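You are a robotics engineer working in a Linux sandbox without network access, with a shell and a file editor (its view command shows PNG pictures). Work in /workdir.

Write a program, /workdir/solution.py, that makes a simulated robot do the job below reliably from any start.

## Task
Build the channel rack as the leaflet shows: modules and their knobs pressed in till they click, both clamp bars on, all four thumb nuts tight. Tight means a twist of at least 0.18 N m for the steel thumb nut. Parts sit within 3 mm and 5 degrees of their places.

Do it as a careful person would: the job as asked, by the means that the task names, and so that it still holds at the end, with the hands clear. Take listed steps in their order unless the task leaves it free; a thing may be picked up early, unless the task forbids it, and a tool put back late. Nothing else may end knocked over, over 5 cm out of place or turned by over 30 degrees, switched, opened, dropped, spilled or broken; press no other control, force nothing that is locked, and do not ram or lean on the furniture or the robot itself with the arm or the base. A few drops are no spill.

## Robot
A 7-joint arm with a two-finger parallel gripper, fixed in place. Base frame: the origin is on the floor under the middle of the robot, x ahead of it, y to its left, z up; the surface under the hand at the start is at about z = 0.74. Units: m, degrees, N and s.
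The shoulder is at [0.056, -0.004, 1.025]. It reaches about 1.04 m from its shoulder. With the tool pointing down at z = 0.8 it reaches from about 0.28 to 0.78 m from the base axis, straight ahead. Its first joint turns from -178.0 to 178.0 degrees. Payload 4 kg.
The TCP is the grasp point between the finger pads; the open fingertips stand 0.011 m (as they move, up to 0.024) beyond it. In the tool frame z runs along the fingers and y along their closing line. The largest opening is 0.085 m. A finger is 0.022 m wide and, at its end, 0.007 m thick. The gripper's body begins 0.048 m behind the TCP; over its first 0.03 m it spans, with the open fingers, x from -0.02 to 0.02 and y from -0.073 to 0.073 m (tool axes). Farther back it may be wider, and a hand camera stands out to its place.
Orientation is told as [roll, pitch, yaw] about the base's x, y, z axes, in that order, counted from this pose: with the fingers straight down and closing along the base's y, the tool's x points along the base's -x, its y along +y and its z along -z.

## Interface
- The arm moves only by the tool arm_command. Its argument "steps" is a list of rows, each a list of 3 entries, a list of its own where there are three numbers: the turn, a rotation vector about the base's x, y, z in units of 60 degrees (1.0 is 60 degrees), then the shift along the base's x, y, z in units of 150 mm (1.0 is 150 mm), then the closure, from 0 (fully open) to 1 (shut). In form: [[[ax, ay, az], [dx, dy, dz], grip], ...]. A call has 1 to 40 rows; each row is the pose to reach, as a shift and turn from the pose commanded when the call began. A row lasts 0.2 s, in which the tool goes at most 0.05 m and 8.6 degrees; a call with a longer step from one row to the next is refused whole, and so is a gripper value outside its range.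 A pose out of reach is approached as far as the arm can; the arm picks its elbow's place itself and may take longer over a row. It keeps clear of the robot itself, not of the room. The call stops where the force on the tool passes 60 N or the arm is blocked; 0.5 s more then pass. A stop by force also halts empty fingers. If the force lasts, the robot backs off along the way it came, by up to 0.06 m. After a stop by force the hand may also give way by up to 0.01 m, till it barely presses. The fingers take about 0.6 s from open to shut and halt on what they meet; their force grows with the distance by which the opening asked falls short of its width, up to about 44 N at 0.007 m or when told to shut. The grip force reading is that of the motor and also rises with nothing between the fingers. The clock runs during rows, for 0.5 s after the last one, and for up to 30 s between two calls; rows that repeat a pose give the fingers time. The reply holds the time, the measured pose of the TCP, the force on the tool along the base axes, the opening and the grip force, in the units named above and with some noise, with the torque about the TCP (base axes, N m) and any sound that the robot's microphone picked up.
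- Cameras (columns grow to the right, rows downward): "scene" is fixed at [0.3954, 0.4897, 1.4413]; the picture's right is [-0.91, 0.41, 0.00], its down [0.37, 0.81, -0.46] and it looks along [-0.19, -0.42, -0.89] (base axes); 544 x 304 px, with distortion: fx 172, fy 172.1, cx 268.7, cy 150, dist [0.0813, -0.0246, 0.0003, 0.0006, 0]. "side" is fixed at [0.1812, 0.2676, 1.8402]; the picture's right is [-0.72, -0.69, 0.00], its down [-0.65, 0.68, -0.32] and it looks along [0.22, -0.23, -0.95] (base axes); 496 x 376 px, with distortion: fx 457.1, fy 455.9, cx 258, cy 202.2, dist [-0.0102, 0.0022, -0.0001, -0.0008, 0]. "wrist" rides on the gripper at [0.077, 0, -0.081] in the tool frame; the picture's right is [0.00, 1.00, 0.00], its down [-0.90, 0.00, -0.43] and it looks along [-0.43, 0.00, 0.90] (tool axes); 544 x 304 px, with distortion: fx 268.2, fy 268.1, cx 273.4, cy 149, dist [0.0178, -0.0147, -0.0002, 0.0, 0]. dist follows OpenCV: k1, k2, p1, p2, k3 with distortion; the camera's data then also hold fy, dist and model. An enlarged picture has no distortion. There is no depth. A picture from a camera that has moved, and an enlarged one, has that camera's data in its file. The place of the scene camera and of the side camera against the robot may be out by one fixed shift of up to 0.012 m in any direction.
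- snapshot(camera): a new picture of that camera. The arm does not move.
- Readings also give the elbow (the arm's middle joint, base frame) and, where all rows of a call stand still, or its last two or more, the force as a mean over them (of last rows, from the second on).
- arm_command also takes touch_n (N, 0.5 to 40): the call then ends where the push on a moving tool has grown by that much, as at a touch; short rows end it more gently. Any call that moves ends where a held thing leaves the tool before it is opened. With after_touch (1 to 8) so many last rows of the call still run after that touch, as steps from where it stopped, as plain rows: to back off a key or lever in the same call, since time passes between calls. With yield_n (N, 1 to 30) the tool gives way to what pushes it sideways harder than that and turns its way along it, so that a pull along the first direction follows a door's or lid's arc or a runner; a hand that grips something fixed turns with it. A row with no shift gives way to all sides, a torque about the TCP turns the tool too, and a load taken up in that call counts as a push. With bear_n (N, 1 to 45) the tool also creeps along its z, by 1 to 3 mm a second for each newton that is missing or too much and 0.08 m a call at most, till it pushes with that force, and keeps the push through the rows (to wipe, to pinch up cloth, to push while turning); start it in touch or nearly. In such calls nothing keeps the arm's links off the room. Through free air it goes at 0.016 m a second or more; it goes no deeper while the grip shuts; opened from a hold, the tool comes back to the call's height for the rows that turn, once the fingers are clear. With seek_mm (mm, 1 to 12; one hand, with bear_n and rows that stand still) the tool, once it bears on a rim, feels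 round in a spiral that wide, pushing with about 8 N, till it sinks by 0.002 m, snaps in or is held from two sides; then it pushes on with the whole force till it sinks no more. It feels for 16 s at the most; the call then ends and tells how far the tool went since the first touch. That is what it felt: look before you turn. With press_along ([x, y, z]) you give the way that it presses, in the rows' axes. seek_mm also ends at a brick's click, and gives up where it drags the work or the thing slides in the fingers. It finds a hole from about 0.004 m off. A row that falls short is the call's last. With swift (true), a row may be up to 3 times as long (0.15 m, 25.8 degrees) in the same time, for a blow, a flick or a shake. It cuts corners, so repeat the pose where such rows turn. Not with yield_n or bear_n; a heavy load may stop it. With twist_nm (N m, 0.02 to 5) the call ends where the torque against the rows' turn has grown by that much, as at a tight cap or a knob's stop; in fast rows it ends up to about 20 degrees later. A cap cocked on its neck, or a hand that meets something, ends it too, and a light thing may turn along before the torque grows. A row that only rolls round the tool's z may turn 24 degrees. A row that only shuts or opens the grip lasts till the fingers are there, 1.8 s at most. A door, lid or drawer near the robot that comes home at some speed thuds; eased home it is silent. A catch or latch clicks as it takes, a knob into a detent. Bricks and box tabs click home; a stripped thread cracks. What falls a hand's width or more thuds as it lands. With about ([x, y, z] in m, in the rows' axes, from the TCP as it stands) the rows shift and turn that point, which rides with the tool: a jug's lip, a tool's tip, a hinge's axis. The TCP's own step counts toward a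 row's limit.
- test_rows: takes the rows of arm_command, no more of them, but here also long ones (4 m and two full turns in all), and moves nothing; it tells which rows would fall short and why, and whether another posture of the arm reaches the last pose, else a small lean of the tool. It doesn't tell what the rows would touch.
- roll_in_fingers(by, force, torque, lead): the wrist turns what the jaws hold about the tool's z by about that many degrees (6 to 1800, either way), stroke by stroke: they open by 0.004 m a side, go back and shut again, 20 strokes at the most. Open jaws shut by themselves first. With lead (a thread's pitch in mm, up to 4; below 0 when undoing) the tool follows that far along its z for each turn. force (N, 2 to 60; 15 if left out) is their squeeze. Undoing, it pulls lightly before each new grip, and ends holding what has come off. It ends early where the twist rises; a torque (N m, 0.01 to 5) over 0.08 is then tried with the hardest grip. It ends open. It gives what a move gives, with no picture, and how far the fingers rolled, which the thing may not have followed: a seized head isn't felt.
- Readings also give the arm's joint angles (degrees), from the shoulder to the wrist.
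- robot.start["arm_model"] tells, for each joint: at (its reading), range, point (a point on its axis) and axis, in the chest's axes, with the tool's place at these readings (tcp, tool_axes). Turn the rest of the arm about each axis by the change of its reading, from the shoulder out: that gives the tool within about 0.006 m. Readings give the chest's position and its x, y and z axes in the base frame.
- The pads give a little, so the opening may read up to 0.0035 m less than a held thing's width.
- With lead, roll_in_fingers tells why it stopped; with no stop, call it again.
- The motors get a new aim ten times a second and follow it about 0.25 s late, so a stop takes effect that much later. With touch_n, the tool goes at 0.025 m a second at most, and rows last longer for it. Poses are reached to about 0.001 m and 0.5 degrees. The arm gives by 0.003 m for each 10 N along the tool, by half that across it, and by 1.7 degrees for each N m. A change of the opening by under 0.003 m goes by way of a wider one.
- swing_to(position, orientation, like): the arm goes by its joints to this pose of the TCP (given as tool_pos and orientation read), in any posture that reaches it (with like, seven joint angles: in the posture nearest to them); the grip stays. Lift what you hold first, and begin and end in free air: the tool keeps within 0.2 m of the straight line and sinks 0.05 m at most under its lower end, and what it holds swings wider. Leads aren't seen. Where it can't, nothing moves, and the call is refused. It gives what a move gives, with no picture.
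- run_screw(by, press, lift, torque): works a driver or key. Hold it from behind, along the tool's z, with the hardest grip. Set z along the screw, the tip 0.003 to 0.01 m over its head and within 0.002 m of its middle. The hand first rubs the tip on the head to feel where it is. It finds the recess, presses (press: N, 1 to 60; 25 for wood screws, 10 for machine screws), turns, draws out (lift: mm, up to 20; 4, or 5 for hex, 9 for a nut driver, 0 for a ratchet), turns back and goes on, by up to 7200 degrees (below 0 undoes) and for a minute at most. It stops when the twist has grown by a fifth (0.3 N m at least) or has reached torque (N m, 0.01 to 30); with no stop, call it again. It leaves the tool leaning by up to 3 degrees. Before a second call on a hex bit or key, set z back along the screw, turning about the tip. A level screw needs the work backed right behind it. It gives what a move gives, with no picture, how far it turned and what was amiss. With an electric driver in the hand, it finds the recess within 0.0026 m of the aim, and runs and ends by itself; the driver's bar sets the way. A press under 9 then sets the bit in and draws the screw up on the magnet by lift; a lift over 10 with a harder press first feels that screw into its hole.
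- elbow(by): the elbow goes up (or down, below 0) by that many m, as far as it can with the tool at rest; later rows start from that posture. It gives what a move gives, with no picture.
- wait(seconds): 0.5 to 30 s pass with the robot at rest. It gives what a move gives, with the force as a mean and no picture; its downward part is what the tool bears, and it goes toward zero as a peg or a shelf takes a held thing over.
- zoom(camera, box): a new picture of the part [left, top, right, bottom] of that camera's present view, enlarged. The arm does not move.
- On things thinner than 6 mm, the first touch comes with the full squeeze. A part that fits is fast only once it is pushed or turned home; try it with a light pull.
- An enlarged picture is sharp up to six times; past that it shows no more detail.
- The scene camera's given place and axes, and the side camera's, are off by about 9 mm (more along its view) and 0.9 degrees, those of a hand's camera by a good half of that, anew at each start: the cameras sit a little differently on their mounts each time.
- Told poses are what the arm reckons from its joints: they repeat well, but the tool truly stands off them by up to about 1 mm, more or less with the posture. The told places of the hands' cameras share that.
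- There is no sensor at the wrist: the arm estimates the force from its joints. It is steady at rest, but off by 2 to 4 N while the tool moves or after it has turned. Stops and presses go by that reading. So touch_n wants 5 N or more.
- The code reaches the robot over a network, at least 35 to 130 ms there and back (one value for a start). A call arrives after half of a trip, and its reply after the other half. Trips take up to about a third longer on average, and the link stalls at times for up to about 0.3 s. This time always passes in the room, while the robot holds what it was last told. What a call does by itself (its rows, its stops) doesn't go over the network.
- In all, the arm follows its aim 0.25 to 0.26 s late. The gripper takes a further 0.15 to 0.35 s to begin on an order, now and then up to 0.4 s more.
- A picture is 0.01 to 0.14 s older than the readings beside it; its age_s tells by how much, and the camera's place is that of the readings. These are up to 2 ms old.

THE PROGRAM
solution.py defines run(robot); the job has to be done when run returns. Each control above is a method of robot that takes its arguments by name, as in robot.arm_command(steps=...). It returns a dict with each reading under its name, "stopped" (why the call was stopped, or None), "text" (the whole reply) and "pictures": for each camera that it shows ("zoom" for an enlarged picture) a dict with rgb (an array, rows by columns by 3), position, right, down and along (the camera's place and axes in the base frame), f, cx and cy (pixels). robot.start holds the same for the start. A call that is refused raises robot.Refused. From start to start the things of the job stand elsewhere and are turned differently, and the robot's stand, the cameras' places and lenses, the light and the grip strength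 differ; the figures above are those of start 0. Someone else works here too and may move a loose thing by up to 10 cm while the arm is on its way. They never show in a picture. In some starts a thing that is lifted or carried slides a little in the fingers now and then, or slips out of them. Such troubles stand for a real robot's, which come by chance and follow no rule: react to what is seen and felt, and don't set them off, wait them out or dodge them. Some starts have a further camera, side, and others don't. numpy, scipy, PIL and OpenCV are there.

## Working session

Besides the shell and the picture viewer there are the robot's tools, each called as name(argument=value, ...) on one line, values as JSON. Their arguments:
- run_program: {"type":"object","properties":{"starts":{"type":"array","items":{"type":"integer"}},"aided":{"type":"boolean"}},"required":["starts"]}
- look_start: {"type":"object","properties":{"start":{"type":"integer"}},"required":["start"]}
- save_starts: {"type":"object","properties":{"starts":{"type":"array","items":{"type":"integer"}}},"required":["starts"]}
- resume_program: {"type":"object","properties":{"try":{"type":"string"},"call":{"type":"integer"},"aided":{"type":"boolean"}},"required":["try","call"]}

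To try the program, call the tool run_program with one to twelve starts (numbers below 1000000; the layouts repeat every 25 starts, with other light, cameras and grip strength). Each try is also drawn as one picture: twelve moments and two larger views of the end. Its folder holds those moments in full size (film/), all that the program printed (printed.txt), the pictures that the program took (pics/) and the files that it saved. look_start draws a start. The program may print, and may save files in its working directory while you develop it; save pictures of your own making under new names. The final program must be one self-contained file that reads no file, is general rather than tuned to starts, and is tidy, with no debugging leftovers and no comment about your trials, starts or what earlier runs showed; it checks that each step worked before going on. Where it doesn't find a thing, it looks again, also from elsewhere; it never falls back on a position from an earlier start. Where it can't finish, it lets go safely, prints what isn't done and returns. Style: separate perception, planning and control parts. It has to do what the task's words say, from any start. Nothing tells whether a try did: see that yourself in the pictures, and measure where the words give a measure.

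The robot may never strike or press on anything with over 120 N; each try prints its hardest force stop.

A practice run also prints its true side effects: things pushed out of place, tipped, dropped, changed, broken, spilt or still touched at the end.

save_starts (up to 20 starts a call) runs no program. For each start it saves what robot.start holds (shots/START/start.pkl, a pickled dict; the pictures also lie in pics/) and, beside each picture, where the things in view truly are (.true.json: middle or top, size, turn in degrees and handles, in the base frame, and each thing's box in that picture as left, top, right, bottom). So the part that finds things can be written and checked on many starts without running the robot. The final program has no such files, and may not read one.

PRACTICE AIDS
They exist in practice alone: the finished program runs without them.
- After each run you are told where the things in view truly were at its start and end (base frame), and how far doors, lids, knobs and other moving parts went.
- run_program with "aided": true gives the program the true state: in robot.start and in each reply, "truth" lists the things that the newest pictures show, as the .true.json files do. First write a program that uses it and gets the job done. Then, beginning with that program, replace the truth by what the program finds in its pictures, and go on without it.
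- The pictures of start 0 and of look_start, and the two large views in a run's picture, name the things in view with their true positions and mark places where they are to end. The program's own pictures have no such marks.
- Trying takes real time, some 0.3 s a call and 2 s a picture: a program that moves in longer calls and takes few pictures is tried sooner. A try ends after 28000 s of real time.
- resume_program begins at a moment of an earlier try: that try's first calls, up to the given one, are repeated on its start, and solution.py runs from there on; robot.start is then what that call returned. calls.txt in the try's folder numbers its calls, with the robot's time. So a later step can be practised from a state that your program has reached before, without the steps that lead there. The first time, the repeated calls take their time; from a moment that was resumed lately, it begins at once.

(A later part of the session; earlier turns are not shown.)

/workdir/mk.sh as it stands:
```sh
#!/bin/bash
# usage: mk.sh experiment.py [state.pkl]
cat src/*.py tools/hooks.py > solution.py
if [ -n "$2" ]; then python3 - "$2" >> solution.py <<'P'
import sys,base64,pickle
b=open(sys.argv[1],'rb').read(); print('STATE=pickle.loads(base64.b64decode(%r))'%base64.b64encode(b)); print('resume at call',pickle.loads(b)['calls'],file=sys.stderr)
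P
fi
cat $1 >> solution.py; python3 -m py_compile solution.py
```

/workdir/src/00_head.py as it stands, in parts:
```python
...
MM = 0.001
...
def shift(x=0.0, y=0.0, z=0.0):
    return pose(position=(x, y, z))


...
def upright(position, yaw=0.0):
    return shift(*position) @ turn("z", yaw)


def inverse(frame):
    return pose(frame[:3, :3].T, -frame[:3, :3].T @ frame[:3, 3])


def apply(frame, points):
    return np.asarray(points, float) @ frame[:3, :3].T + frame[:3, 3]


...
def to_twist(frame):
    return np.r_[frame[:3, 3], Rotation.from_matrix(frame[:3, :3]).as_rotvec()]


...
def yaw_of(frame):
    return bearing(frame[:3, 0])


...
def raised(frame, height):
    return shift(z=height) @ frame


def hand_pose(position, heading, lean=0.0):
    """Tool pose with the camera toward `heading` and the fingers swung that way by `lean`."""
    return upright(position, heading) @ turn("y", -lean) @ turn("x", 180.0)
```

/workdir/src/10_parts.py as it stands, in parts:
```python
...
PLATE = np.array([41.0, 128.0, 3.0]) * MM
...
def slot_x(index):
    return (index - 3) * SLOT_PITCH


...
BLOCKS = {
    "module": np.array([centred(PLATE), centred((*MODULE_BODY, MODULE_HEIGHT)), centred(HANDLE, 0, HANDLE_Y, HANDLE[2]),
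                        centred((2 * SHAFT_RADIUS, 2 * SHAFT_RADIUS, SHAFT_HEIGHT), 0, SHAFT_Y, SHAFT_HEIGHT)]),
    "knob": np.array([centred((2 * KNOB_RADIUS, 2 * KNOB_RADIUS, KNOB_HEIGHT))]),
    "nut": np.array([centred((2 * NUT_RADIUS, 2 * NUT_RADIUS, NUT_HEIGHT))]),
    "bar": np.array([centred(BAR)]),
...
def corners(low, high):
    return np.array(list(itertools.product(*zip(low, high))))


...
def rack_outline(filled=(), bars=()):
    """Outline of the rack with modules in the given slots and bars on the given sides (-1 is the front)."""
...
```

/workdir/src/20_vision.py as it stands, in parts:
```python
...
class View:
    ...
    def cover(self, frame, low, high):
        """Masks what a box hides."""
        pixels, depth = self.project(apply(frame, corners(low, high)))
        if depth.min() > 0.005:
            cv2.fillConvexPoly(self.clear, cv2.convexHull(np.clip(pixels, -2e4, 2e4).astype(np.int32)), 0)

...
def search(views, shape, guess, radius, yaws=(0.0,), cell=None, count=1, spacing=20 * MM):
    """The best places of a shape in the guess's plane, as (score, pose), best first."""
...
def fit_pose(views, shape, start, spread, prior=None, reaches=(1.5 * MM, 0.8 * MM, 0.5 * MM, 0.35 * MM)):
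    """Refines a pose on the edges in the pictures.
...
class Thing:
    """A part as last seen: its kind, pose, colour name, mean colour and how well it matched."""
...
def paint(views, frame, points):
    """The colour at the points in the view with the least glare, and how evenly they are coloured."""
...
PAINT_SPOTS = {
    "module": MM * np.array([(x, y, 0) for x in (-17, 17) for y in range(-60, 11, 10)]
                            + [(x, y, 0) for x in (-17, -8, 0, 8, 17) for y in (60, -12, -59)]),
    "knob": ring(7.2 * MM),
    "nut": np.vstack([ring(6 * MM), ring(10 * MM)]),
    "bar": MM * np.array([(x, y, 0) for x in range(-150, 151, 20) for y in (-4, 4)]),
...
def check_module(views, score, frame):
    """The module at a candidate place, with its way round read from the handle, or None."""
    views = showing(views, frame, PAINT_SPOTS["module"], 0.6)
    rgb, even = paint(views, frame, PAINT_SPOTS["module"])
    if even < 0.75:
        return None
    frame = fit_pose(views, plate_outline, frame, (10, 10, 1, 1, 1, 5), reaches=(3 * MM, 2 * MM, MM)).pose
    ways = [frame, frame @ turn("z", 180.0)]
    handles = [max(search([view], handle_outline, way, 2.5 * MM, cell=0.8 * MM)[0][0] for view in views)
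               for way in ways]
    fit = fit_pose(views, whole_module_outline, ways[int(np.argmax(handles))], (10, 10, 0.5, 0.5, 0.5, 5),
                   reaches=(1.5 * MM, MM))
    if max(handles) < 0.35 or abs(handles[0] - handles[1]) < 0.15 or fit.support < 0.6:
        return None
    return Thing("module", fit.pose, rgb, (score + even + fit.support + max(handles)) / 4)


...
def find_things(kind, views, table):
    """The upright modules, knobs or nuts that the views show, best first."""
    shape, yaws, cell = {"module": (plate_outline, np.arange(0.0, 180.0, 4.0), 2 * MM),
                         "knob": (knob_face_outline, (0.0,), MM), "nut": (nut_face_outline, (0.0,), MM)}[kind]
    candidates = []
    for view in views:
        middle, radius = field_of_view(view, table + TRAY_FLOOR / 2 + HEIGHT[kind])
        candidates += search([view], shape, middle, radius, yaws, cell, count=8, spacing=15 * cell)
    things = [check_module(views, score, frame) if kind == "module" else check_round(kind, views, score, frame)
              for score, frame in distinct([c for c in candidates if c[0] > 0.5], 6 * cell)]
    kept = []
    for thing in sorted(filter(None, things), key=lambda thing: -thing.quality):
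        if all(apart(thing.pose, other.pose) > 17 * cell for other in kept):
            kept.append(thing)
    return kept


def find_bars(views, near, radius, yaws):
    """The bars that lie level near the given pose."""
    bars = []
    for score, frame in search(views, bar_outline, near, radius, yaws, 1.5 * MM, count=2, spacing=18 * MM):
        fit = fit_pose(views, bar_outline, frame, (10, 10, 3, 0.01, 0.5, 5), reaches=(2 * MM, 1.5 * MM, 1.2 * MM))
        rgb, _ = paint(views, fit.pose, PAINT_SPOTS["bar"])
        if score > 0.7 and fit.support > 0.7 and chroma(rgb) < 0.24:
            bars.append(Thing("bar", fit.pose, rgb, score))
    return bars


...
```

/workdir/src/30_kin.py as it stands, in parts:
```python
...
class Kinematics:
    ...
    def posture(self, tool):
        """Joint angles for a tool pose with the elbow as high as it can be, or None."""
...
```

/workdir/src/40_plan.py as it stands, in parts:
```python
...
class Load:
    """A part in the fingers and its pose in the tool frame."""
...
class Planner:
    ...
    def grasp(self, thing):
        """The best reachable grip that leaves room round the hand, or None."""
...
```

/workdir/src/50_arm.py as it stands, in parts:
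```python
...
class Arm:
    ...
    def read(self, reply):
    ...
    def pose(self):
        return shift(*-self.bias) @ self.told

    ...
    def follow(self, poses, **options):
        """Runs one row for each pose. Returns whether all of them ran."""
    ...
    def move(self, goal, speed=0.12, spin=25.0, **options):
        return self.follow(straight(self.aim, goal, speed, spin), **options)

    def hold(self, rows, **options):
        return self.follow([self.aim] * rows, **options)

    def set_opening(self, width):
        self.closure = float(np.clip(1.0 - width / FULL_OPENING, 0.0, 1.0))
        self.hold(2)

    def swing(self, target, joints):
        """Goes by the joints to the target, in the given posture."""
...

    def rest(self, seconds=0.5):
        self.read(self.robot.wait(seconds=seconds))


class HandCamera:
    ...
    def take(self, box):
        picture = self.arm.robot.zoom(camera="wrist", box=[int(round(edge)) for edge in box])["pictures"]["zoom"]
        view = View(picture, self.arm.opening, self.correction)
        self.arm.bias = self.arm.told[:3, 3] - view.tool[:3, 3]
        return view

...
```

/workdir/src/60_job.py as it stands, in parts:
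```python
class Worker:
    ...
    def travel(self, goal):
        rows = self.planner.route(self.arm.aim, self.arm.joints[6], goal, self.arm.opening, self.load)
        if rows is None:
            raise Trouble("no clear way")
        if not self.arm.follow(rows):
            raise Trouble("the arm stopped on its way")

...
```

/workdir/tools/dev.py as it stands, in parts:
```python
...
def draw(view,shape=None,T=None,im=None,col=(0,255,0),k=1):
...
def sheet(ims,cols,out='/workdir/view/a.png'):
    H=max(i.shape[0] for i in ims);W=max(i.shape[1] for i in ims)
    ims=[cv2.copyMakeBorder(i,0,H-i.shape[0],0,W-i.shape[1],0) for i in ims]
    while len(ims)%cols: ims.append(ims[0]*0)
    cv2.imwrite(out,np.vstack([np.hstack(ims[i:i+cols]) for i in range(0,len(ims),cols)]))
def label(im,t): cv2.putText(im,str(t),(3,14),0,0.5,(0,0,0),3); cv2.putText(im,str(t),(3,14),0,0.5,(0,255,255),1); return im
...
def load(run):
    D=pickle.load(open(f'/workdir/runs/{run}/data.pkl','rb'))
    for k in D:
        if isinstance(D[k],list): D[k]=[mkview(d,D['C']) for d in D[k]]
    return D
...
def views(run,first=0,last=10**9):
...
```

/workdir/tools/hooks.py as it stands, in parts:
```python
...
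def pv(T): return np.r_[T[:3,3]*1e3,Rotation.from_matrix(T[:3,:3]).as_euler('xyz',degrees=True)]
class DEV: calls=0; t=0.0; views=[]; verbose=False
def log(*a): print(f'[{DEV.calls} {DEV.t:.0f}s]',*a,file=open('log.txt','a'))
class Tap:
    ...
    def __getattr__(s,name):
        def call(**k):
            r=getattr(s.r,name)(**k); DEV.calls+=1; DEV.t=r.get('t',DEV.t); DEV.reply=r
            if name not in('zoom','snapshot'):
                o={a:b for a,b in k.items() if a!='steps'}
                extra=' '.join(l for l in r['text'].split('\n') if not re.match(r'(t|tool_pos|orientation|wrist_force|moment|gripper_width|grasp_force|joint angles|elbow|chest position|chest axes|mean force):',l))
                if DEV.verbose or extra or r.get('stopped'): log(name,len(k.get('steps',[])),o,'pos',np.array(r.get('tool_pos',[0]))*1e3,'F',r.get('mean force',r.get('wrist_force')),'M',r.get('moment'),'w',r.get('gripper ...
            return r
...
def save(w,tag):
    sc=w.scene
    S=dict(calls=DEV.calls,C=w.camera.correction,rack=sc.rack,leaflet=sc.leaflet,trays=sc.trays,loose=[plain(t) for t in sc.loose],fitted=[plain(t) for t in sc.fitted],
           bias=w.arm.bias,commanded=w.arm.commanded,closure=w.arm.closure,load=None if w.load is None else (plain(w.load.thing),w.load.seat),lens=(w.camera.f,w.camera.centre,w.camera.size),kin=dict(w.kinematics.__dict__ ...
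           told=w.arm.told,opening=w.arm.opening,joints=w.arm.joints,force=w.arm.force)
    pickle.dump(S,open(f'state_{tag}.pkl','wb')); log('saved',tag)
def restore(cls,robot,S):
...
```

```bash
cd /workdir && python3 - <<'E'
s=open('src/20_vision.py').read()
s=s.replace('''    rgb, even = paint(views, frame, PAINT_SPOTS["module"])
    if even < 0.75:
        return None
    frame = fit_pose(views, plate_outline, frame, (10, 10, 1, 1, 1, 5), reaches=(3 * MM, 2 * MM, MM)).pose
''','''    if paint(views, frame, PAINT_SPOTS["module"])[1] < 0.5:
        return None
    frame = fit_pose(views, plate_outline, frame, (10, 10, 1, 1, 1, 5), reaches=(3 * MM, 2 * MM, MM)).pose
    rgb, even = paint(views, frame, PAINT_SPOTS["module"])
    if even < 0.75:
        return None
''').replace('c[0] > 0.5], 6 * cell)]','c[0] > 0.5], 3 * MM)]').replace('for x in (-17, 17) for y in range','for x in (-16, 16) for y in range').replace('(-17, -8, 0, 8, 17)','(-16, -8, 0, 8, 16)')
s=s.replace('''def find_bars(''','''OUTLINES = {"module": whole_module_outline, "knob": knob_outline, "nut": nut_outline, "bar": bar_outline}
FINE = (1.2 * MM, 0.7 * MM, 0.45 * MM, 0.3 * MM)


def measure(kind, views, expected, radius, spread, turns=(0.0,)):
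    """A fit of a part that lies within `radius` of the expected pose."""
    _, start = search(views[:1], OUTLINES[kind], expected, radius, turns)[0]
    return fit_pose(views, OUTLINES[kind], start, spread, reaches=(2 * MM, *FINE) if kind == "module" else FINE)


def find_bars(''')
open('src/20_vision.py','w').write(s)
s=open('src/50_arm.py').read()
s=s.replace('''    def rest(self''','''    def lift_elbow(self):
        """Undoes the sideways drift of the elbow that turning moves bring about."""
        self.read(self.robot.elbow(by=0.3))

    def rest(self''')
open('src/50_arm.py','w').write(s)
E
cat > exp3.py <<'E'
def hull(kind,T,m=.01): 
    b=BLOCKS[kind]; return apply(T,corners(b[:,0].min(0)*(1,1,0)-(m,m,0),b[:,1].max(0)+m))
def run(robot):
    w=restore(Worker,Tap(robot),STATE); a=w.arm; sc=w.scene; DEV.verbose=True
    sc.loose.append(Thing('module',upright((.377,.2077,.798),-90),np.zeros(3),1,'red'))
    log(a.joints,a.kinematics.posture(a.pose)); a.lift_elbow(); log(a.joints, to_twist(inverse(a.aim)@a.pose)*1e3)
    th=[t for t in sc.loose if t.colour=='white'][0]
    g=w.planner.grasp(th); a.set_opening(g.opening)
    w.travel(raised(g.tool,.07)); log(a.joints,a.kinematics.posture(a.pose)); a.lift_elbow(); log(a.joints, to_twist(inverse(a.aim)@a.pose)*1e3)
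    v=w.camera.frame(hull('module',th.pose))
    f=measure('module',[v],th.pose,.012,(5,5,2,2,2,4),np.arange(-6,7,2.)); log('seen',pv(th.pose),pv(f.pose),f.support,f.seen)
    th.pose=upright(f.pose[:3,3],yaw_of(f.pose)); g=w.planner.grasp(th)
    a.move(raised(g.tool,.03)); a.move(g.tool,speed=.04,touch_n=8)
    a.set_opening(0); w.camera.take(w.camera.WHOLE)
    w.load=Load(th,inverse(a.pose)@th.pose); log('seat',pv(w.load.seat))
    a.move(raised(a.aim,.03),speed=.05); a.rest()
    v=w.camera.frame(hull('module',a.pose@w.load.seat)); f=measure('module',[v],v.tool@w.load.seat,.003,(2,3,2,2,1,2)); log('held',pv(inverse(v.tool)@f.pose),f.support,f.seen)
    w.load.seat=inverse(v.tool)@f.pose
    place=sc.rack@shift(slot_x(0),0,PLATE[2])
    w.travel(raised(place,.062)@inverse(w.load.seat)); a.lift_elbow()
    v=w.camera.frame(hull('module',a.pose@w.load.seat)); f=measure('module',[v],v.tool@w.load.seat,.003,(2,3,2,2,1,2)); log('held',pv(inverse(v.tool)@f.pose),f.support,f.seen)
    w.load.seat=inverse(v.tool)@f.pose
    v=w.camera.take(w.camera.WHOLE)
    for lo,hi in BLOCKS['module']: v.cover(f.pose,lo-.001,hi+.001)
    r=fit_pose([v],rack_outline(),sc.rack,(2,2,1,.2,.2,.5)); log('rack',pv(sc.rack),pv(r.pose),r.support,r.seen)
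    save(w,'hover')
    goal=r.pose@shift(slot_x(0),0,PLATE[2])@inverse(w.load.seat)
    a.move(raised(goal,.056),speed=.03); log('err',to_twist(inverse(a.aim)@a.pose)*1e3)
    a.move(raised(goal,-.002),speed=.03,touch_n=8); log('left',to_twist(inverse(goal)@a.pose)*1e3)
    w.camera.take(w.camera.WHOLE); save(w,'touch')
    a.hold(8,bear_n=20); log('left',to_twist(inverse(goal)@a.pose)*1e3)
    w.camera.take(w.camera.WHOLE)
    a.hold(8,bear_n=35); log('left',to_twist(inverse(goal)@a.pose)*1e3)
    w.camera.take(w.camera.WHOLE)
    a.set_opening(.028); a.move(raised(a.aim,.07)); w.camera.take(w.camera.WHOLE)
E
./mk.sh exp3.py runs/012_start0/state_survey.pkl
```

```text
resume at call 44
```

resume_program(try="012_start0", call=44)

```text
start 0: the program ran to its end; ended at 125 s after 26 calls; force stops 0; side effects: none; picture: runs/013_start0/film.png
truly, at the start (base frame, m): rack case middle [0.483, -0.044, 0.785], turned -91.0 degrees; clamp bar middle [0.319, -0.05, 0.761], turned -90.0 degrees; clamp bar middle [0.369, -0.05, 0.761], turned -90.0 degrees; white power module middle [0.501, -0.333, 0.781], turned -14.0 degrees; red preamp module middle [0.378, 0.207, 0.781], turned -90.0 degrees; yellow gate module middle [0.54, 0.28, 0.781], turned -90.0 degrees; blue equaliser module middle [0.516, 0.449, 0.777], turned 88.0 degrees; orange compressor module middle [0.662, 0.207, 0.78], turned 96.0 degrees; purple delay module middle [0.617, 0.103, 0.777], turned 179.0 degrees; green output module middle [0.378, 0.332, 0.781], turned 127.0 degrees; red knob middle [0.45, -0.484, 0.753], turned -99.0 degrees; yellow knob middle [0.267, -0.332, 0.749], turned 17.0 degrees; blue knob middle [0.397, -0.551, 0.749], turned 27.0 degrees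; orange knob middle [0.488, -0.556, 0.749], turned 32.0 degrees; purple knob middle [0.303, -0.541, 0.749], turned -107.0 degrees; green knob middle [0.686, -0.319, 0.749], turned -1.0 degrees
truly, at the end (base frame, m): rack case middle [0.483, -0.044, 0.785], turned -91.0 degrees; clamp bar middle [0.319, -0.05, 0.761], turned -90.0 degrees; clamp bar middle [0.369, -0.05, 0.761], turned -90.0 degrees; white power module middle [0.486, 0.082, 0.792], turned -91.0 degrees; red preamp module middle [0.378, 0.207, 0.781], turned -90.0 degrees; yellow gate module middle [0.54, 0.28, 0.781], turned -90.0 degrees; blue equaliser module middle [0.516, 0.449, 0.777], turned 88.0 degrees; orange compressor module middle [0.662, 0.207, 0.78], turned 96.0 degrees; purple delay module middle [0.617, 0.103, 0.777], turned 179.0 degrees; green output module middle [0.378, 0.332, 0.781], turned 127.0 degrees; red knob middle [0.45, -0.484, 0.753], turned -99.0 degrees; yellow knob middle [0.267, -0.332, 0.749], turned 17.0 degrees; blue knob middle [0.397, -0.551, 0.749], turned 27.0 degrees; orange knob middle [0.488, -0.556, 0.749], turned 32.0 degrees; purple knob middle [0.303, -0.541, 0.749], turned -107.0 degrees; green knob middle [0.686, -0.319, 0.749], turned -1.0 degrees
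```

```bash
cd /workdir && sed -i "s/|mean force):',l))/|mean force|joints allow[^:]*):',l))/" tools/hooks.py; sed "s/joints allow a turn about the tool's z of: \[[^]]*\]//" runs/013_start0/log.txt | cut -c1-420; cat > /tmp/a.py <<'E'
exec(open('/workdir/tools/dev.py').read())
sheet([label(draw(v),v.call) for v in views('013_start0')],3)
E
python3 /tmp/a.py
```

```text
[44 0s] [123.6 -50.9 117.7  32.9  45.1  94.7   6.8] [-40.14  44.06   0.    31.75  -5.23  90.23  20.84]
[45 85s] elbow 0 {'by': 0.3} pos [ 593.9 -410.6 1105. ] F [-0.4, -1.5, -0.5] M [0.49, 0.38, 0.2] w 0.0853 | None | out of reach, approached as far as the arm can: row 1
[45 85s] [130.4 -45.6 152.7  32.1  15.7  90.5  15.9] [-0.14 -0.85  0.52 -1.02 -1.74 -2.71]
[46 86s] arm_command 2 {} pos [ 593.5 -410.9 1106. ] F [-1.59, -1.95, -0.82] M [0.52, 0.16, 0.2] w 0.026 | None | 
[47 91s] arm_command 21 {} pos [ 494.1 -364.7  895.3] F [-0.5, -2.0, 0.2] M [0.53, 0.25, 0.14] w 0.026 | None | 
[47 91s] [116.2 -50.  134.1  72.1  35.5  73.5  93.7] [-39.78  42.9    0.    71.21   0.85  67.3  115.32]
[48 93s] elbow 0 {'by': 0.3} pos [ 494.3 -364.8  895.7] F [-1.7, -1.4, -0.9] M [0.41, 0.19, -0.09] w 0.026 | None | out of reach, approached as far as the arm can: row 1
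[48 93s] [125.4 -45.  155.2  71.6  19.3  68.8 104.7] [ 0.04  0.49 -0.53  0.03  1.98  1.55]
[49 93s] seen [ 500.27 -330.99  797.72   -0.21    1.6   -14.01] [ 500.02 -332.46  795.19    0.93    1.94  -14.07] 0.972972972972973 0.8486238532110092
[50 94s] arm_command 3 {} pos [ 492.6 -366.3  852.3] F [-2.6, -2.9, -0.2] M [0.67, -0.11, 0.06] w 0.026 | None | 
[51 96s] arm_command 6 {'touch_n': 8} pos [ 492.7 -366.6  823.2] F [0.8, 0.0, 0.2] M [0.04, 0.22, 0.15] w 0.026 | None | 
[52 98s] arm_command 2 {} pos [ 492.5 -366.5  823.2] F [0.7, 0.07, 0.87] M [-0.01, 0.26, 0.16] w 0.012 | None | 
[53 98s] seat [ 34.54  -0.19  28.26 180.     0.2   89.97]
[54 100s] arm_command 5 {} pos [ 493.2 -366.1  852.9] F [0.0, 0.1, -4.3] M [-0.09, 0.0, -0.11] w 0.012 | None | 
[55 101s] wait 0 {'seconds': 0.5} pos [ 493.1 -366.1  852.5] F [0.16, 0.01, -4.0] M [-0.11, 0.08, -0.12] w 0.012 | None | 
[56 101s] held [  33.96    0.23   27.85 -179.65    0.23   89.88] 1.0 0.4380952380952381
[57 109s] arm_command 36 {} pos [452.   82.6 896.8] F [-0.1, 0.0, -2.3] M [0.01, 0.16, 0.12] w 0.012 | None | 
[58 110s] elbow 0 {'by': 0.3} pos [451.9  82.7 896.9] F [0.5, 1.6, -4.4] M [-0.29, 0.32, 0.1] w 0.012 | None | out of reach, approached as far as the arm can: row 1
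[59 110s] held [ 34.66   0.27  26.67 179.83   0.24  90.02] 0.9130434782608695 0.4380952380952381
[60 110s] rack [482.11 -43.96 803.79   0.     0.   -91.28] [482.26 -43.75 803.6    0.02  -0.02 -91.14] 0.9616438356164384 0.3516377649325626
[60 110s] saved hover
[61 112s] arm_command 2 {} pos [450.2  82.2 888.7] F [2.0, 0.3, -1.9] M [0.0, 0.48, 0.17] w 0.012 | None | 
[61 112s] err [-0.14  0.04  0.59 -2.22 -3.28  3.25]
[62 116s] arm_command 16 {'touch_n': 8} pos [450.   81.9 833.5] F [-2.0, 0.7, -1.8] M [-0.25, -0.03, -0.01] w 0.012 | stopped in row 16: the force on the tool changed by as much as was asked; the commanded pose now lies on the row's line, as far along as the tool got |  heard: snap stopped in row 16: the force on the tool changed by as much as was asked; the commanded pose now lies on the row's line, as far along as 
[62 116s] left [-0.33  0.34 -0.22 -3.97 -1.54  3.24]
[63 116s] saved touch
[64 118s] arm_command 8 {'bear_n': 20} pos [450.   82.  833.4] F [-7.59, -0.61, 16.08] M [-0.25, -0.39, -0.15] w 0.012 | None | 
[64 118s] left [-0.86  0.11 -0.56 -5.71  0.2   3.24]
[66 120s] arm_command 8 {'bear_n': 35} pos [450.   82.  833.3] F [-11.72, -2.69, 31.43] M [0.08, -0.02, -0.13] w 0.012 | None | 
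[66 120s] left [-1.    0.38 -0.31 -7.46  1.95  3.24]
[68 123s] arm_command 2 {} pos [450.   82.  833.3] F [-1.84, 0.16, -2.18] M [-0.07, -0.24, -0.13] w 0.0283 | None | 
[69 125s] arm_command 5 {} pos [450.6  82.9 888.2] F [-1.9, 1.2, -0.9] M [-0.2, -0.31, -0.18] w 0.0283 | None | 
```

View /workdir/view/a.png

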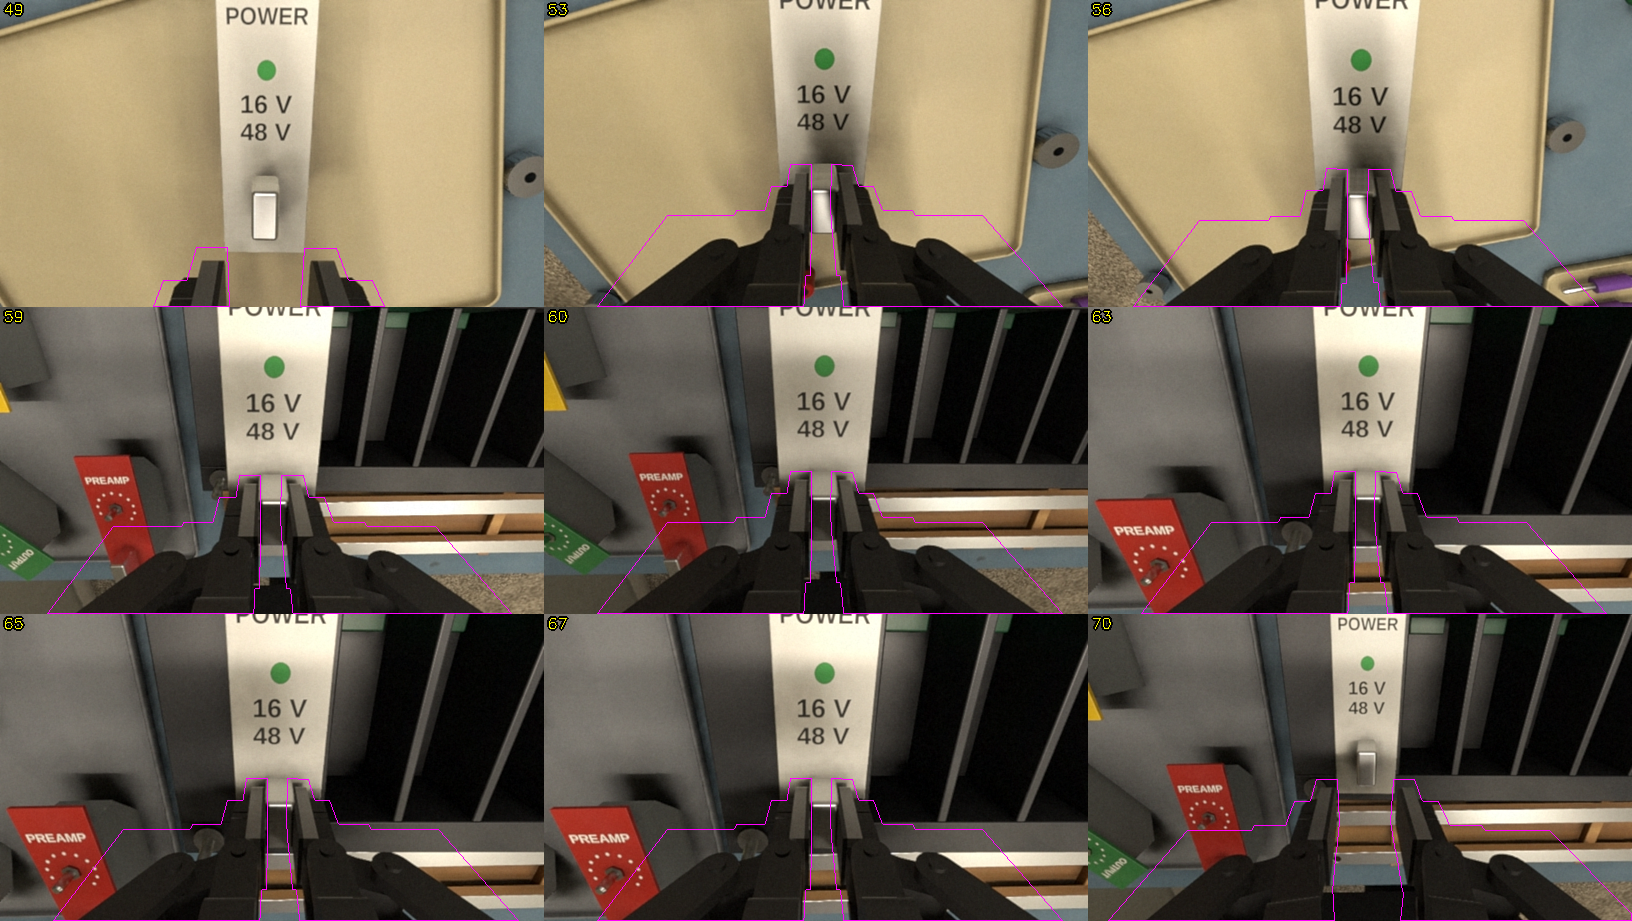

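```bash
cd /workdir && cat > exp4.py <<'E'
def run(robot):
    w=restore(Worker,Tap(robot),STATE); a=w.arm; sc=w.scene; DEV.verbose=True
    a.hold(2); log(DEV.reply.keys())
    a.hold(8,bear_n=20); log(DEV.reply['text'])
    a.rest(1); a.hold(3)
    a.set_opening(.028); log(DEV.reply['text']); a.rest(1); 
    a.move(raised(a.aim,.02)); log(DEV.reply['text']); a.rest(1)
    a.move(raised(a.aim,.02));a.move(raised(a.aim,.02))
    log(robot.test_rows(steps=[[[0,0,0],[0,0,.5],0],[[0,0,0],[4,0,.5],0]]))
    a.move(raised(a.aim,.15))
    T=hand_pose((.55,-.1,1.05),0,0); w.travel(T); q=a.kinematics.posture(T); log(a.joints,q)
    try: a.swing(T,q); log(a.joints)
    except robot.Refused as e: log('refused',e)
    for T in (hand_pose((.3,.45,1.0),0,0),hand_pose((.3,-.45,1.0),120,0),hand_pose((.5,0,1.0),0,0),hand_pose((.5,0,1.0),179,0)):
        w.travel(T); log(a.joints,a.kinematics.posture(T)); a.lift_elbow(); log(a.joints)
    a.follow([raised(a.aim,0)@shift(x=-.04*k) for k in range(1,12)]); log(DEV.reply['text'])
    a.hold(2)
E
./mk.sh exp4.py runs/013_start0/state_touch.pkl
```

```text
resume at call 63
```

resume_program(try="013_start0", call=63)

```text
start 0: the program ran to its end; ended at 205 s after 27 calls; force stops 0; side effects: none; picture: runs/014_start0/film.png
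truly, at the start (base frame, m): rack case middle [0.483, -0.044, 0.785], turned -91.0 degrees; clamp bar middle [0.319, -0.05, 0.761], turned -90.0 degrees; clamp bar middle [0.369, -0.05, 0.761], turned -90.0 degrees; white power module middle [0.501, -0.333, 0.781], turned -14.0 degrees; red preamp module middle [0.378, 0.207, 0.781], turned -90.0 degrees; yellow gate module middle [0.54, 0.28, 0.781], turned -90.0 degrees; blue equaliser module middle [0.516, 0.449, 0.777], turned 88.0 degrees; orange compressor module middle [0.662, 0.207, 0.78], turned 96.0 degrees; purple delay module middle [0.617, 0.103, 0.777], turned 179.0 degrees; green output module middle [0.378, 0.332, 0.781], turned 127.0 degrees; red knob middle [0.45, -0.484, 0.753], turned -99.0 degrees; yellow knob middle [0.267, -0.332, 0.749], turned 17.0 degrees; blue knob middle [0.397, -0.551, 0.749], turned 27.0 degrees; orange knob middle [0.488, -0.556, 0.749], turned 32.0 degrees; purple knob middle [0.303, -0.541, 0.749], turned -107.0 degrees; green knob middle [0.686, -0.319, 0.749], turned -1.0 degrees
truly, at the end (base frame, m): rack case middle [0.483, -0.044, 0.785], turned -91.0 degrees; clamp bar middle [0.319, -0.05, 0.761], turned -90.0 degrees; clamp bar middle [0.369, -0.05, 0.761], turned -90.0 degrees; white power module middle [0.486, 0.082, 0.792], turned -91.0 degrees; red preamp module middle [0.378, 0.207, 0.781], turned -90.0 degrees; yellow gate module middle [0.54, 0.28, 0.781], turned -90.0 degrees; blue equaliser module middle [0.516, 0.449, 0.777], turned 88.0 degrees; orange compressor module middle [0.662, 0.207, 0.78], turned 96.0 degrees; purple delay module middle [0.617, 0.103, 0.777], turned 179.0 degrees; green output module middle [0.378, 0.332, 0.781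], turned 127.0 degrees; red knob middle [0.45, -0.484, 0.753], turned -99.0 degrees; yellow knob middle [0.267, -0.332, 0.749], turned 17.0 degrees; blue knob middle [0.397, -0.551, 0.749], turned 27.0 degrees; orange knob middle [0.488, -0.556, 0.749], turned 32.0 degrees; purple knob middle [0.303, -0.541, 0.749], turned -107.0 degrees; green knob middle [0.686, -0.319, 0.749], turned -1.0 degrees
```

```bash
cd /workdir && grep -v -E "^(t|tool_pos|orientation|wrist_force|moment|gripper_width|grasp_force|joint angles|elbow|chest position|chest axes|joints allow.*):" runs/014_start0/log.txt | cut -c1-600
```

```text
[64 117s] arm_command 2 {} pos [449.9  82.1 833.7] F [-2.34, 1.08, -3.6] M [-0.48, 0.08, 0.01] w 0.012 | None | 
[64 117s] dict_keys(['stopped', 'text', 't', 'tool_pos', 'orientation', 'wrist_force', 'mean force', 'moment', 'gripper_width', 'grasp_force', 'joint angles', 'elbow', "joints allow a turn about the tool's z of", 'chest position', 'chest axes', 'pictures'])
[65 119s] arm_command 8 {'bear_n': 20} pos [449.9  82.1 833.6] F [-8.74, -1.12, 15.88] M [-0.2, -0.16, -0.04] w 0.012 | None | 
[65 119s] t: 119.2
mean force: [-8.74, -1.12, 15.88]
[66 121s] wait 0 {'seconds': 1} pos [449.9  82.1 833.6] F [-9.89, -2.22, 16.73] M [0.02, 0.15, -0.22] w 0.012 | None | 
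[67 122s] arm_command 3 {} pos [449.9  82.1 833.5] F [-9.92, -3.24, 16.71] M [-0.18, 0.23, -0.16] w 0.012 | None | 
[68 125s] arm_command 2 {} pos [450.   82.1 833.6] F [-1.62, -0.05, -1.67] M [-0.01, -0.31, -0.24] w 0.0283 | None | 
[68 125s] t: 124.8
mean force: [-1.62, -0.05, -1.67]
[69 126s] wait 0 {'seconds': 1} pos [450.   82.1 833.6] F [-1.48, 0.22, -0.96] M [-0.09, -0.33, -0.19] w 0.0283 | None | 
[70 128s] arm_command 2 {} pos [450.4  82.9 845.5] F [-1.5, 0.6, -2.4] M [0.01, -0.28, -0.19] w 0.0283 | None | 
[70 128s] t: 127.5
[71 129s] wait 0 {'seconds': 1} pos [450.3  82.8 845. ] F [-1.54, -0.06, -1.39] M [0.02, -0.33, -0.28] w 0.0283 | None | 
[72 130s] arm_command 2 {} pos [450.2  82.7 865.4] F [-2.0, -0.3, -1.0] M [0.06, -0.19, -0.23] w 0.0283 | None | 
[73 131s] arm_command 2 {} pos [450.6  82.  884.9] F [-1.8, -0.2, -2.4] M [-0.06, -0.38, -0.08] w 0.0283 | None | 
[73 131s] {'stopped': None, 'text': 'would fall short: row 2 (row 2: joint 1 at its end (1 is at the shoulder); short by 0.316 m and 0.0 degrees; no clear posture reaches the last pose from here)', 'would fall short': 'row 2 (row 2: joint 1 at its end (1 is at the shoulder); short by 0.316 m and 0.0 degrees; no clear posture reaches the last pose from here)', 'pictures': {}}
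[74 134s] arm_command 10 {} pos [ 450.6   81.9 1035.1] F [-1.1, -0.2, -1.7] M [-0.05, -0.21, -0.24] w 0.0283 | None | 
[75 138s] arm_command 14 {} pos [ 551.9 -100.9 1040.5] F [-1.3, 1.1, -1.6] M [-0.08, -0.29, -0.06] w 0.0283 | None | 
[75 138s] [137.2 -34.3 127.5  73.3  26.3  84.8  -7. ] [-11.72  26.62   0.    70.99  -0.    82.4   11.7 ]
[76 145s] swing_to 0 {'position': [0.5508435705440335, -0.10096880061123896, 1.0497231891082057], 'orientation': [1.2722218725854067e-14, 0.0, 180.0], 'like': [-11.718808035165097, 26.623933559563824, 0.0, 70.98708994649192, -0.0036990701615309263, 82.39648432257593, 11.702040137477866]} pos [ 550.9 -100.9 1049.7] F [-1.7, -0.3, -0.4] M [0.13, -0.38, -0.14] w 0.0283 | None | 
[76 145s] [-11.4  26.9   0.4  70.6   0.1  82.7  11.5]
[77 153s] arm_command 36 {} pos [300.9 448.6 999.7] F [-1.5, -0.1, -1.5] M [-0.04, -0.31, -0.1] w 0.0283 | None | 
[77 153s] [ 56.7  29.6  -8.1  75.8   4.1  74.8 -64.7] [ 61.76  29.4    0.    75.74  -0.    74.87 -61.77]
[78 154s] elbow 0 {'by': 0.3} pos [300.9 448.6 999.8] F [-2.0, 0.0, -1.8] M [-0.06, -0.35, -0.12] w 0.0283 | None | out of reach, approached as far as the arm can: row 1
[78 154s] [ 56.7  29.6  -8.1  75.8   4.1  74.8 -64.7]
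[79 163s] arm_command 40 {} pos [ 555.3 -126.1  999.6] F [-0.2, 2.1, 0.2] M [-0.3, -0.11, -0.06] w 0.0283 | None | 
[80 169s] arm_command 30 {} pos [ 300.8 -451.6  999.5] F [2.3, 4.6, 0.0] M [-0.78, -0.15, 0.0] w 0.0283 | None | 
[80 169s] [ -31.4   37.3   56.9   76.7  -31.    82.1 -153.3] [ -39.05   32.54   40.     76.84  -20.71   77.93 -161.16]
[81 171s] elbow 0 {'by': 0.3} pos [ 300.7 -451.4  999.7] F [0.3, 3.8, 0.6] M [-0.63, -0.41, -0.08] w 0.0283 | None | out of reach, approached as far as the arm can: row 1
[81 171s] [ -44.6   31.1   30.    76.3  -15.5   76.7 -165.6]
[82 180s] arm_command 40 {} pos [ 488.1 -190.  1000.6] F [-2.6, 1.7, 0.7] M [-0.2, -0.64, -0.11] w 0.0283 | None | 
[83 186s] arm_command 30 {} pos [500.3  -1.1 999.8] F [-0.7, -0.3, -0.6] M [0.0, -0.18, -0.17] w 0.0283 | None | 
[83 186s] [-22.3  23.7 -32.2  89.4  13.3  70.7 -12.4] [-0.21 20.25  0.   90.28 -0.   69.48  0.19]
[84 188s] elbow 0 {'by': 0.3} pos [500.4  -0.9 999.8] F [-1.8, -0.2, -0.7] M [0.04, -0.29, -0.02] w 0.0283 | None | out of reach, approached as far as the arm can: row 1
[84 188s] [-12.8  21.5 -18.   89.8   7.1  69.8  -6.7]
[85 197s] arm_command 40 {} pos [ 500.7   -1.4 1000.2] F [0.1, 2.7, 0.7] M [-0.42, -0.22, -0.14] w 0.0283 | None | 
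[86 200s] arm_command 13 {} pos [ 500.8   -1.  1000.2] F [-0.4, 2.6, 1.2] M [-0.59, -0.23, -0.02] w 0.0283 | None | 
[86 200s] [-37.3  31.6 -59.2  89.   27.7  75.1 153.8] [  27.57   22.8    40.     91.36  -15.24   71.42 -165.91]
[87 202s] elbow 0 {'by': 0.3} pos [500.8  -1.  999.9] F [0.1, 1.9, -0.6] M [-0.27, -0.25, -0.04] w 0.0283 | None | out of reach, approached as far as the arm can: row 1
[87 202s] [-23.8  24.1 -34.4  89.3  14.   70.9 166.3]
[88 204s] arm_command 11 {} pos [734.2  -4.8 999.5] F [-0.1, 4.0, 1.2] M [-0.56, -0.21, -0.11] w 0.0283 | None | out of reach, approached as far as the arm can: row 6 (row 6: joint 7 at its end (1 is at the shoulder); short by 0.006 m and 0.0 degrees)
[88 204s] t: 204.3
out of reach, approached as far as the arm can: row 6 (row 6: joint 7 at its end (1 is at the shoulder); short by 0.006 m and 0.0 degrees)
[89 205s] arm_command 2 {} pos [ 734.4   -5.  1000.1] F [1.29, 4.55, 1.36] M [-0.81, -0.02, -0.01] w 0.0283 | None | 
```

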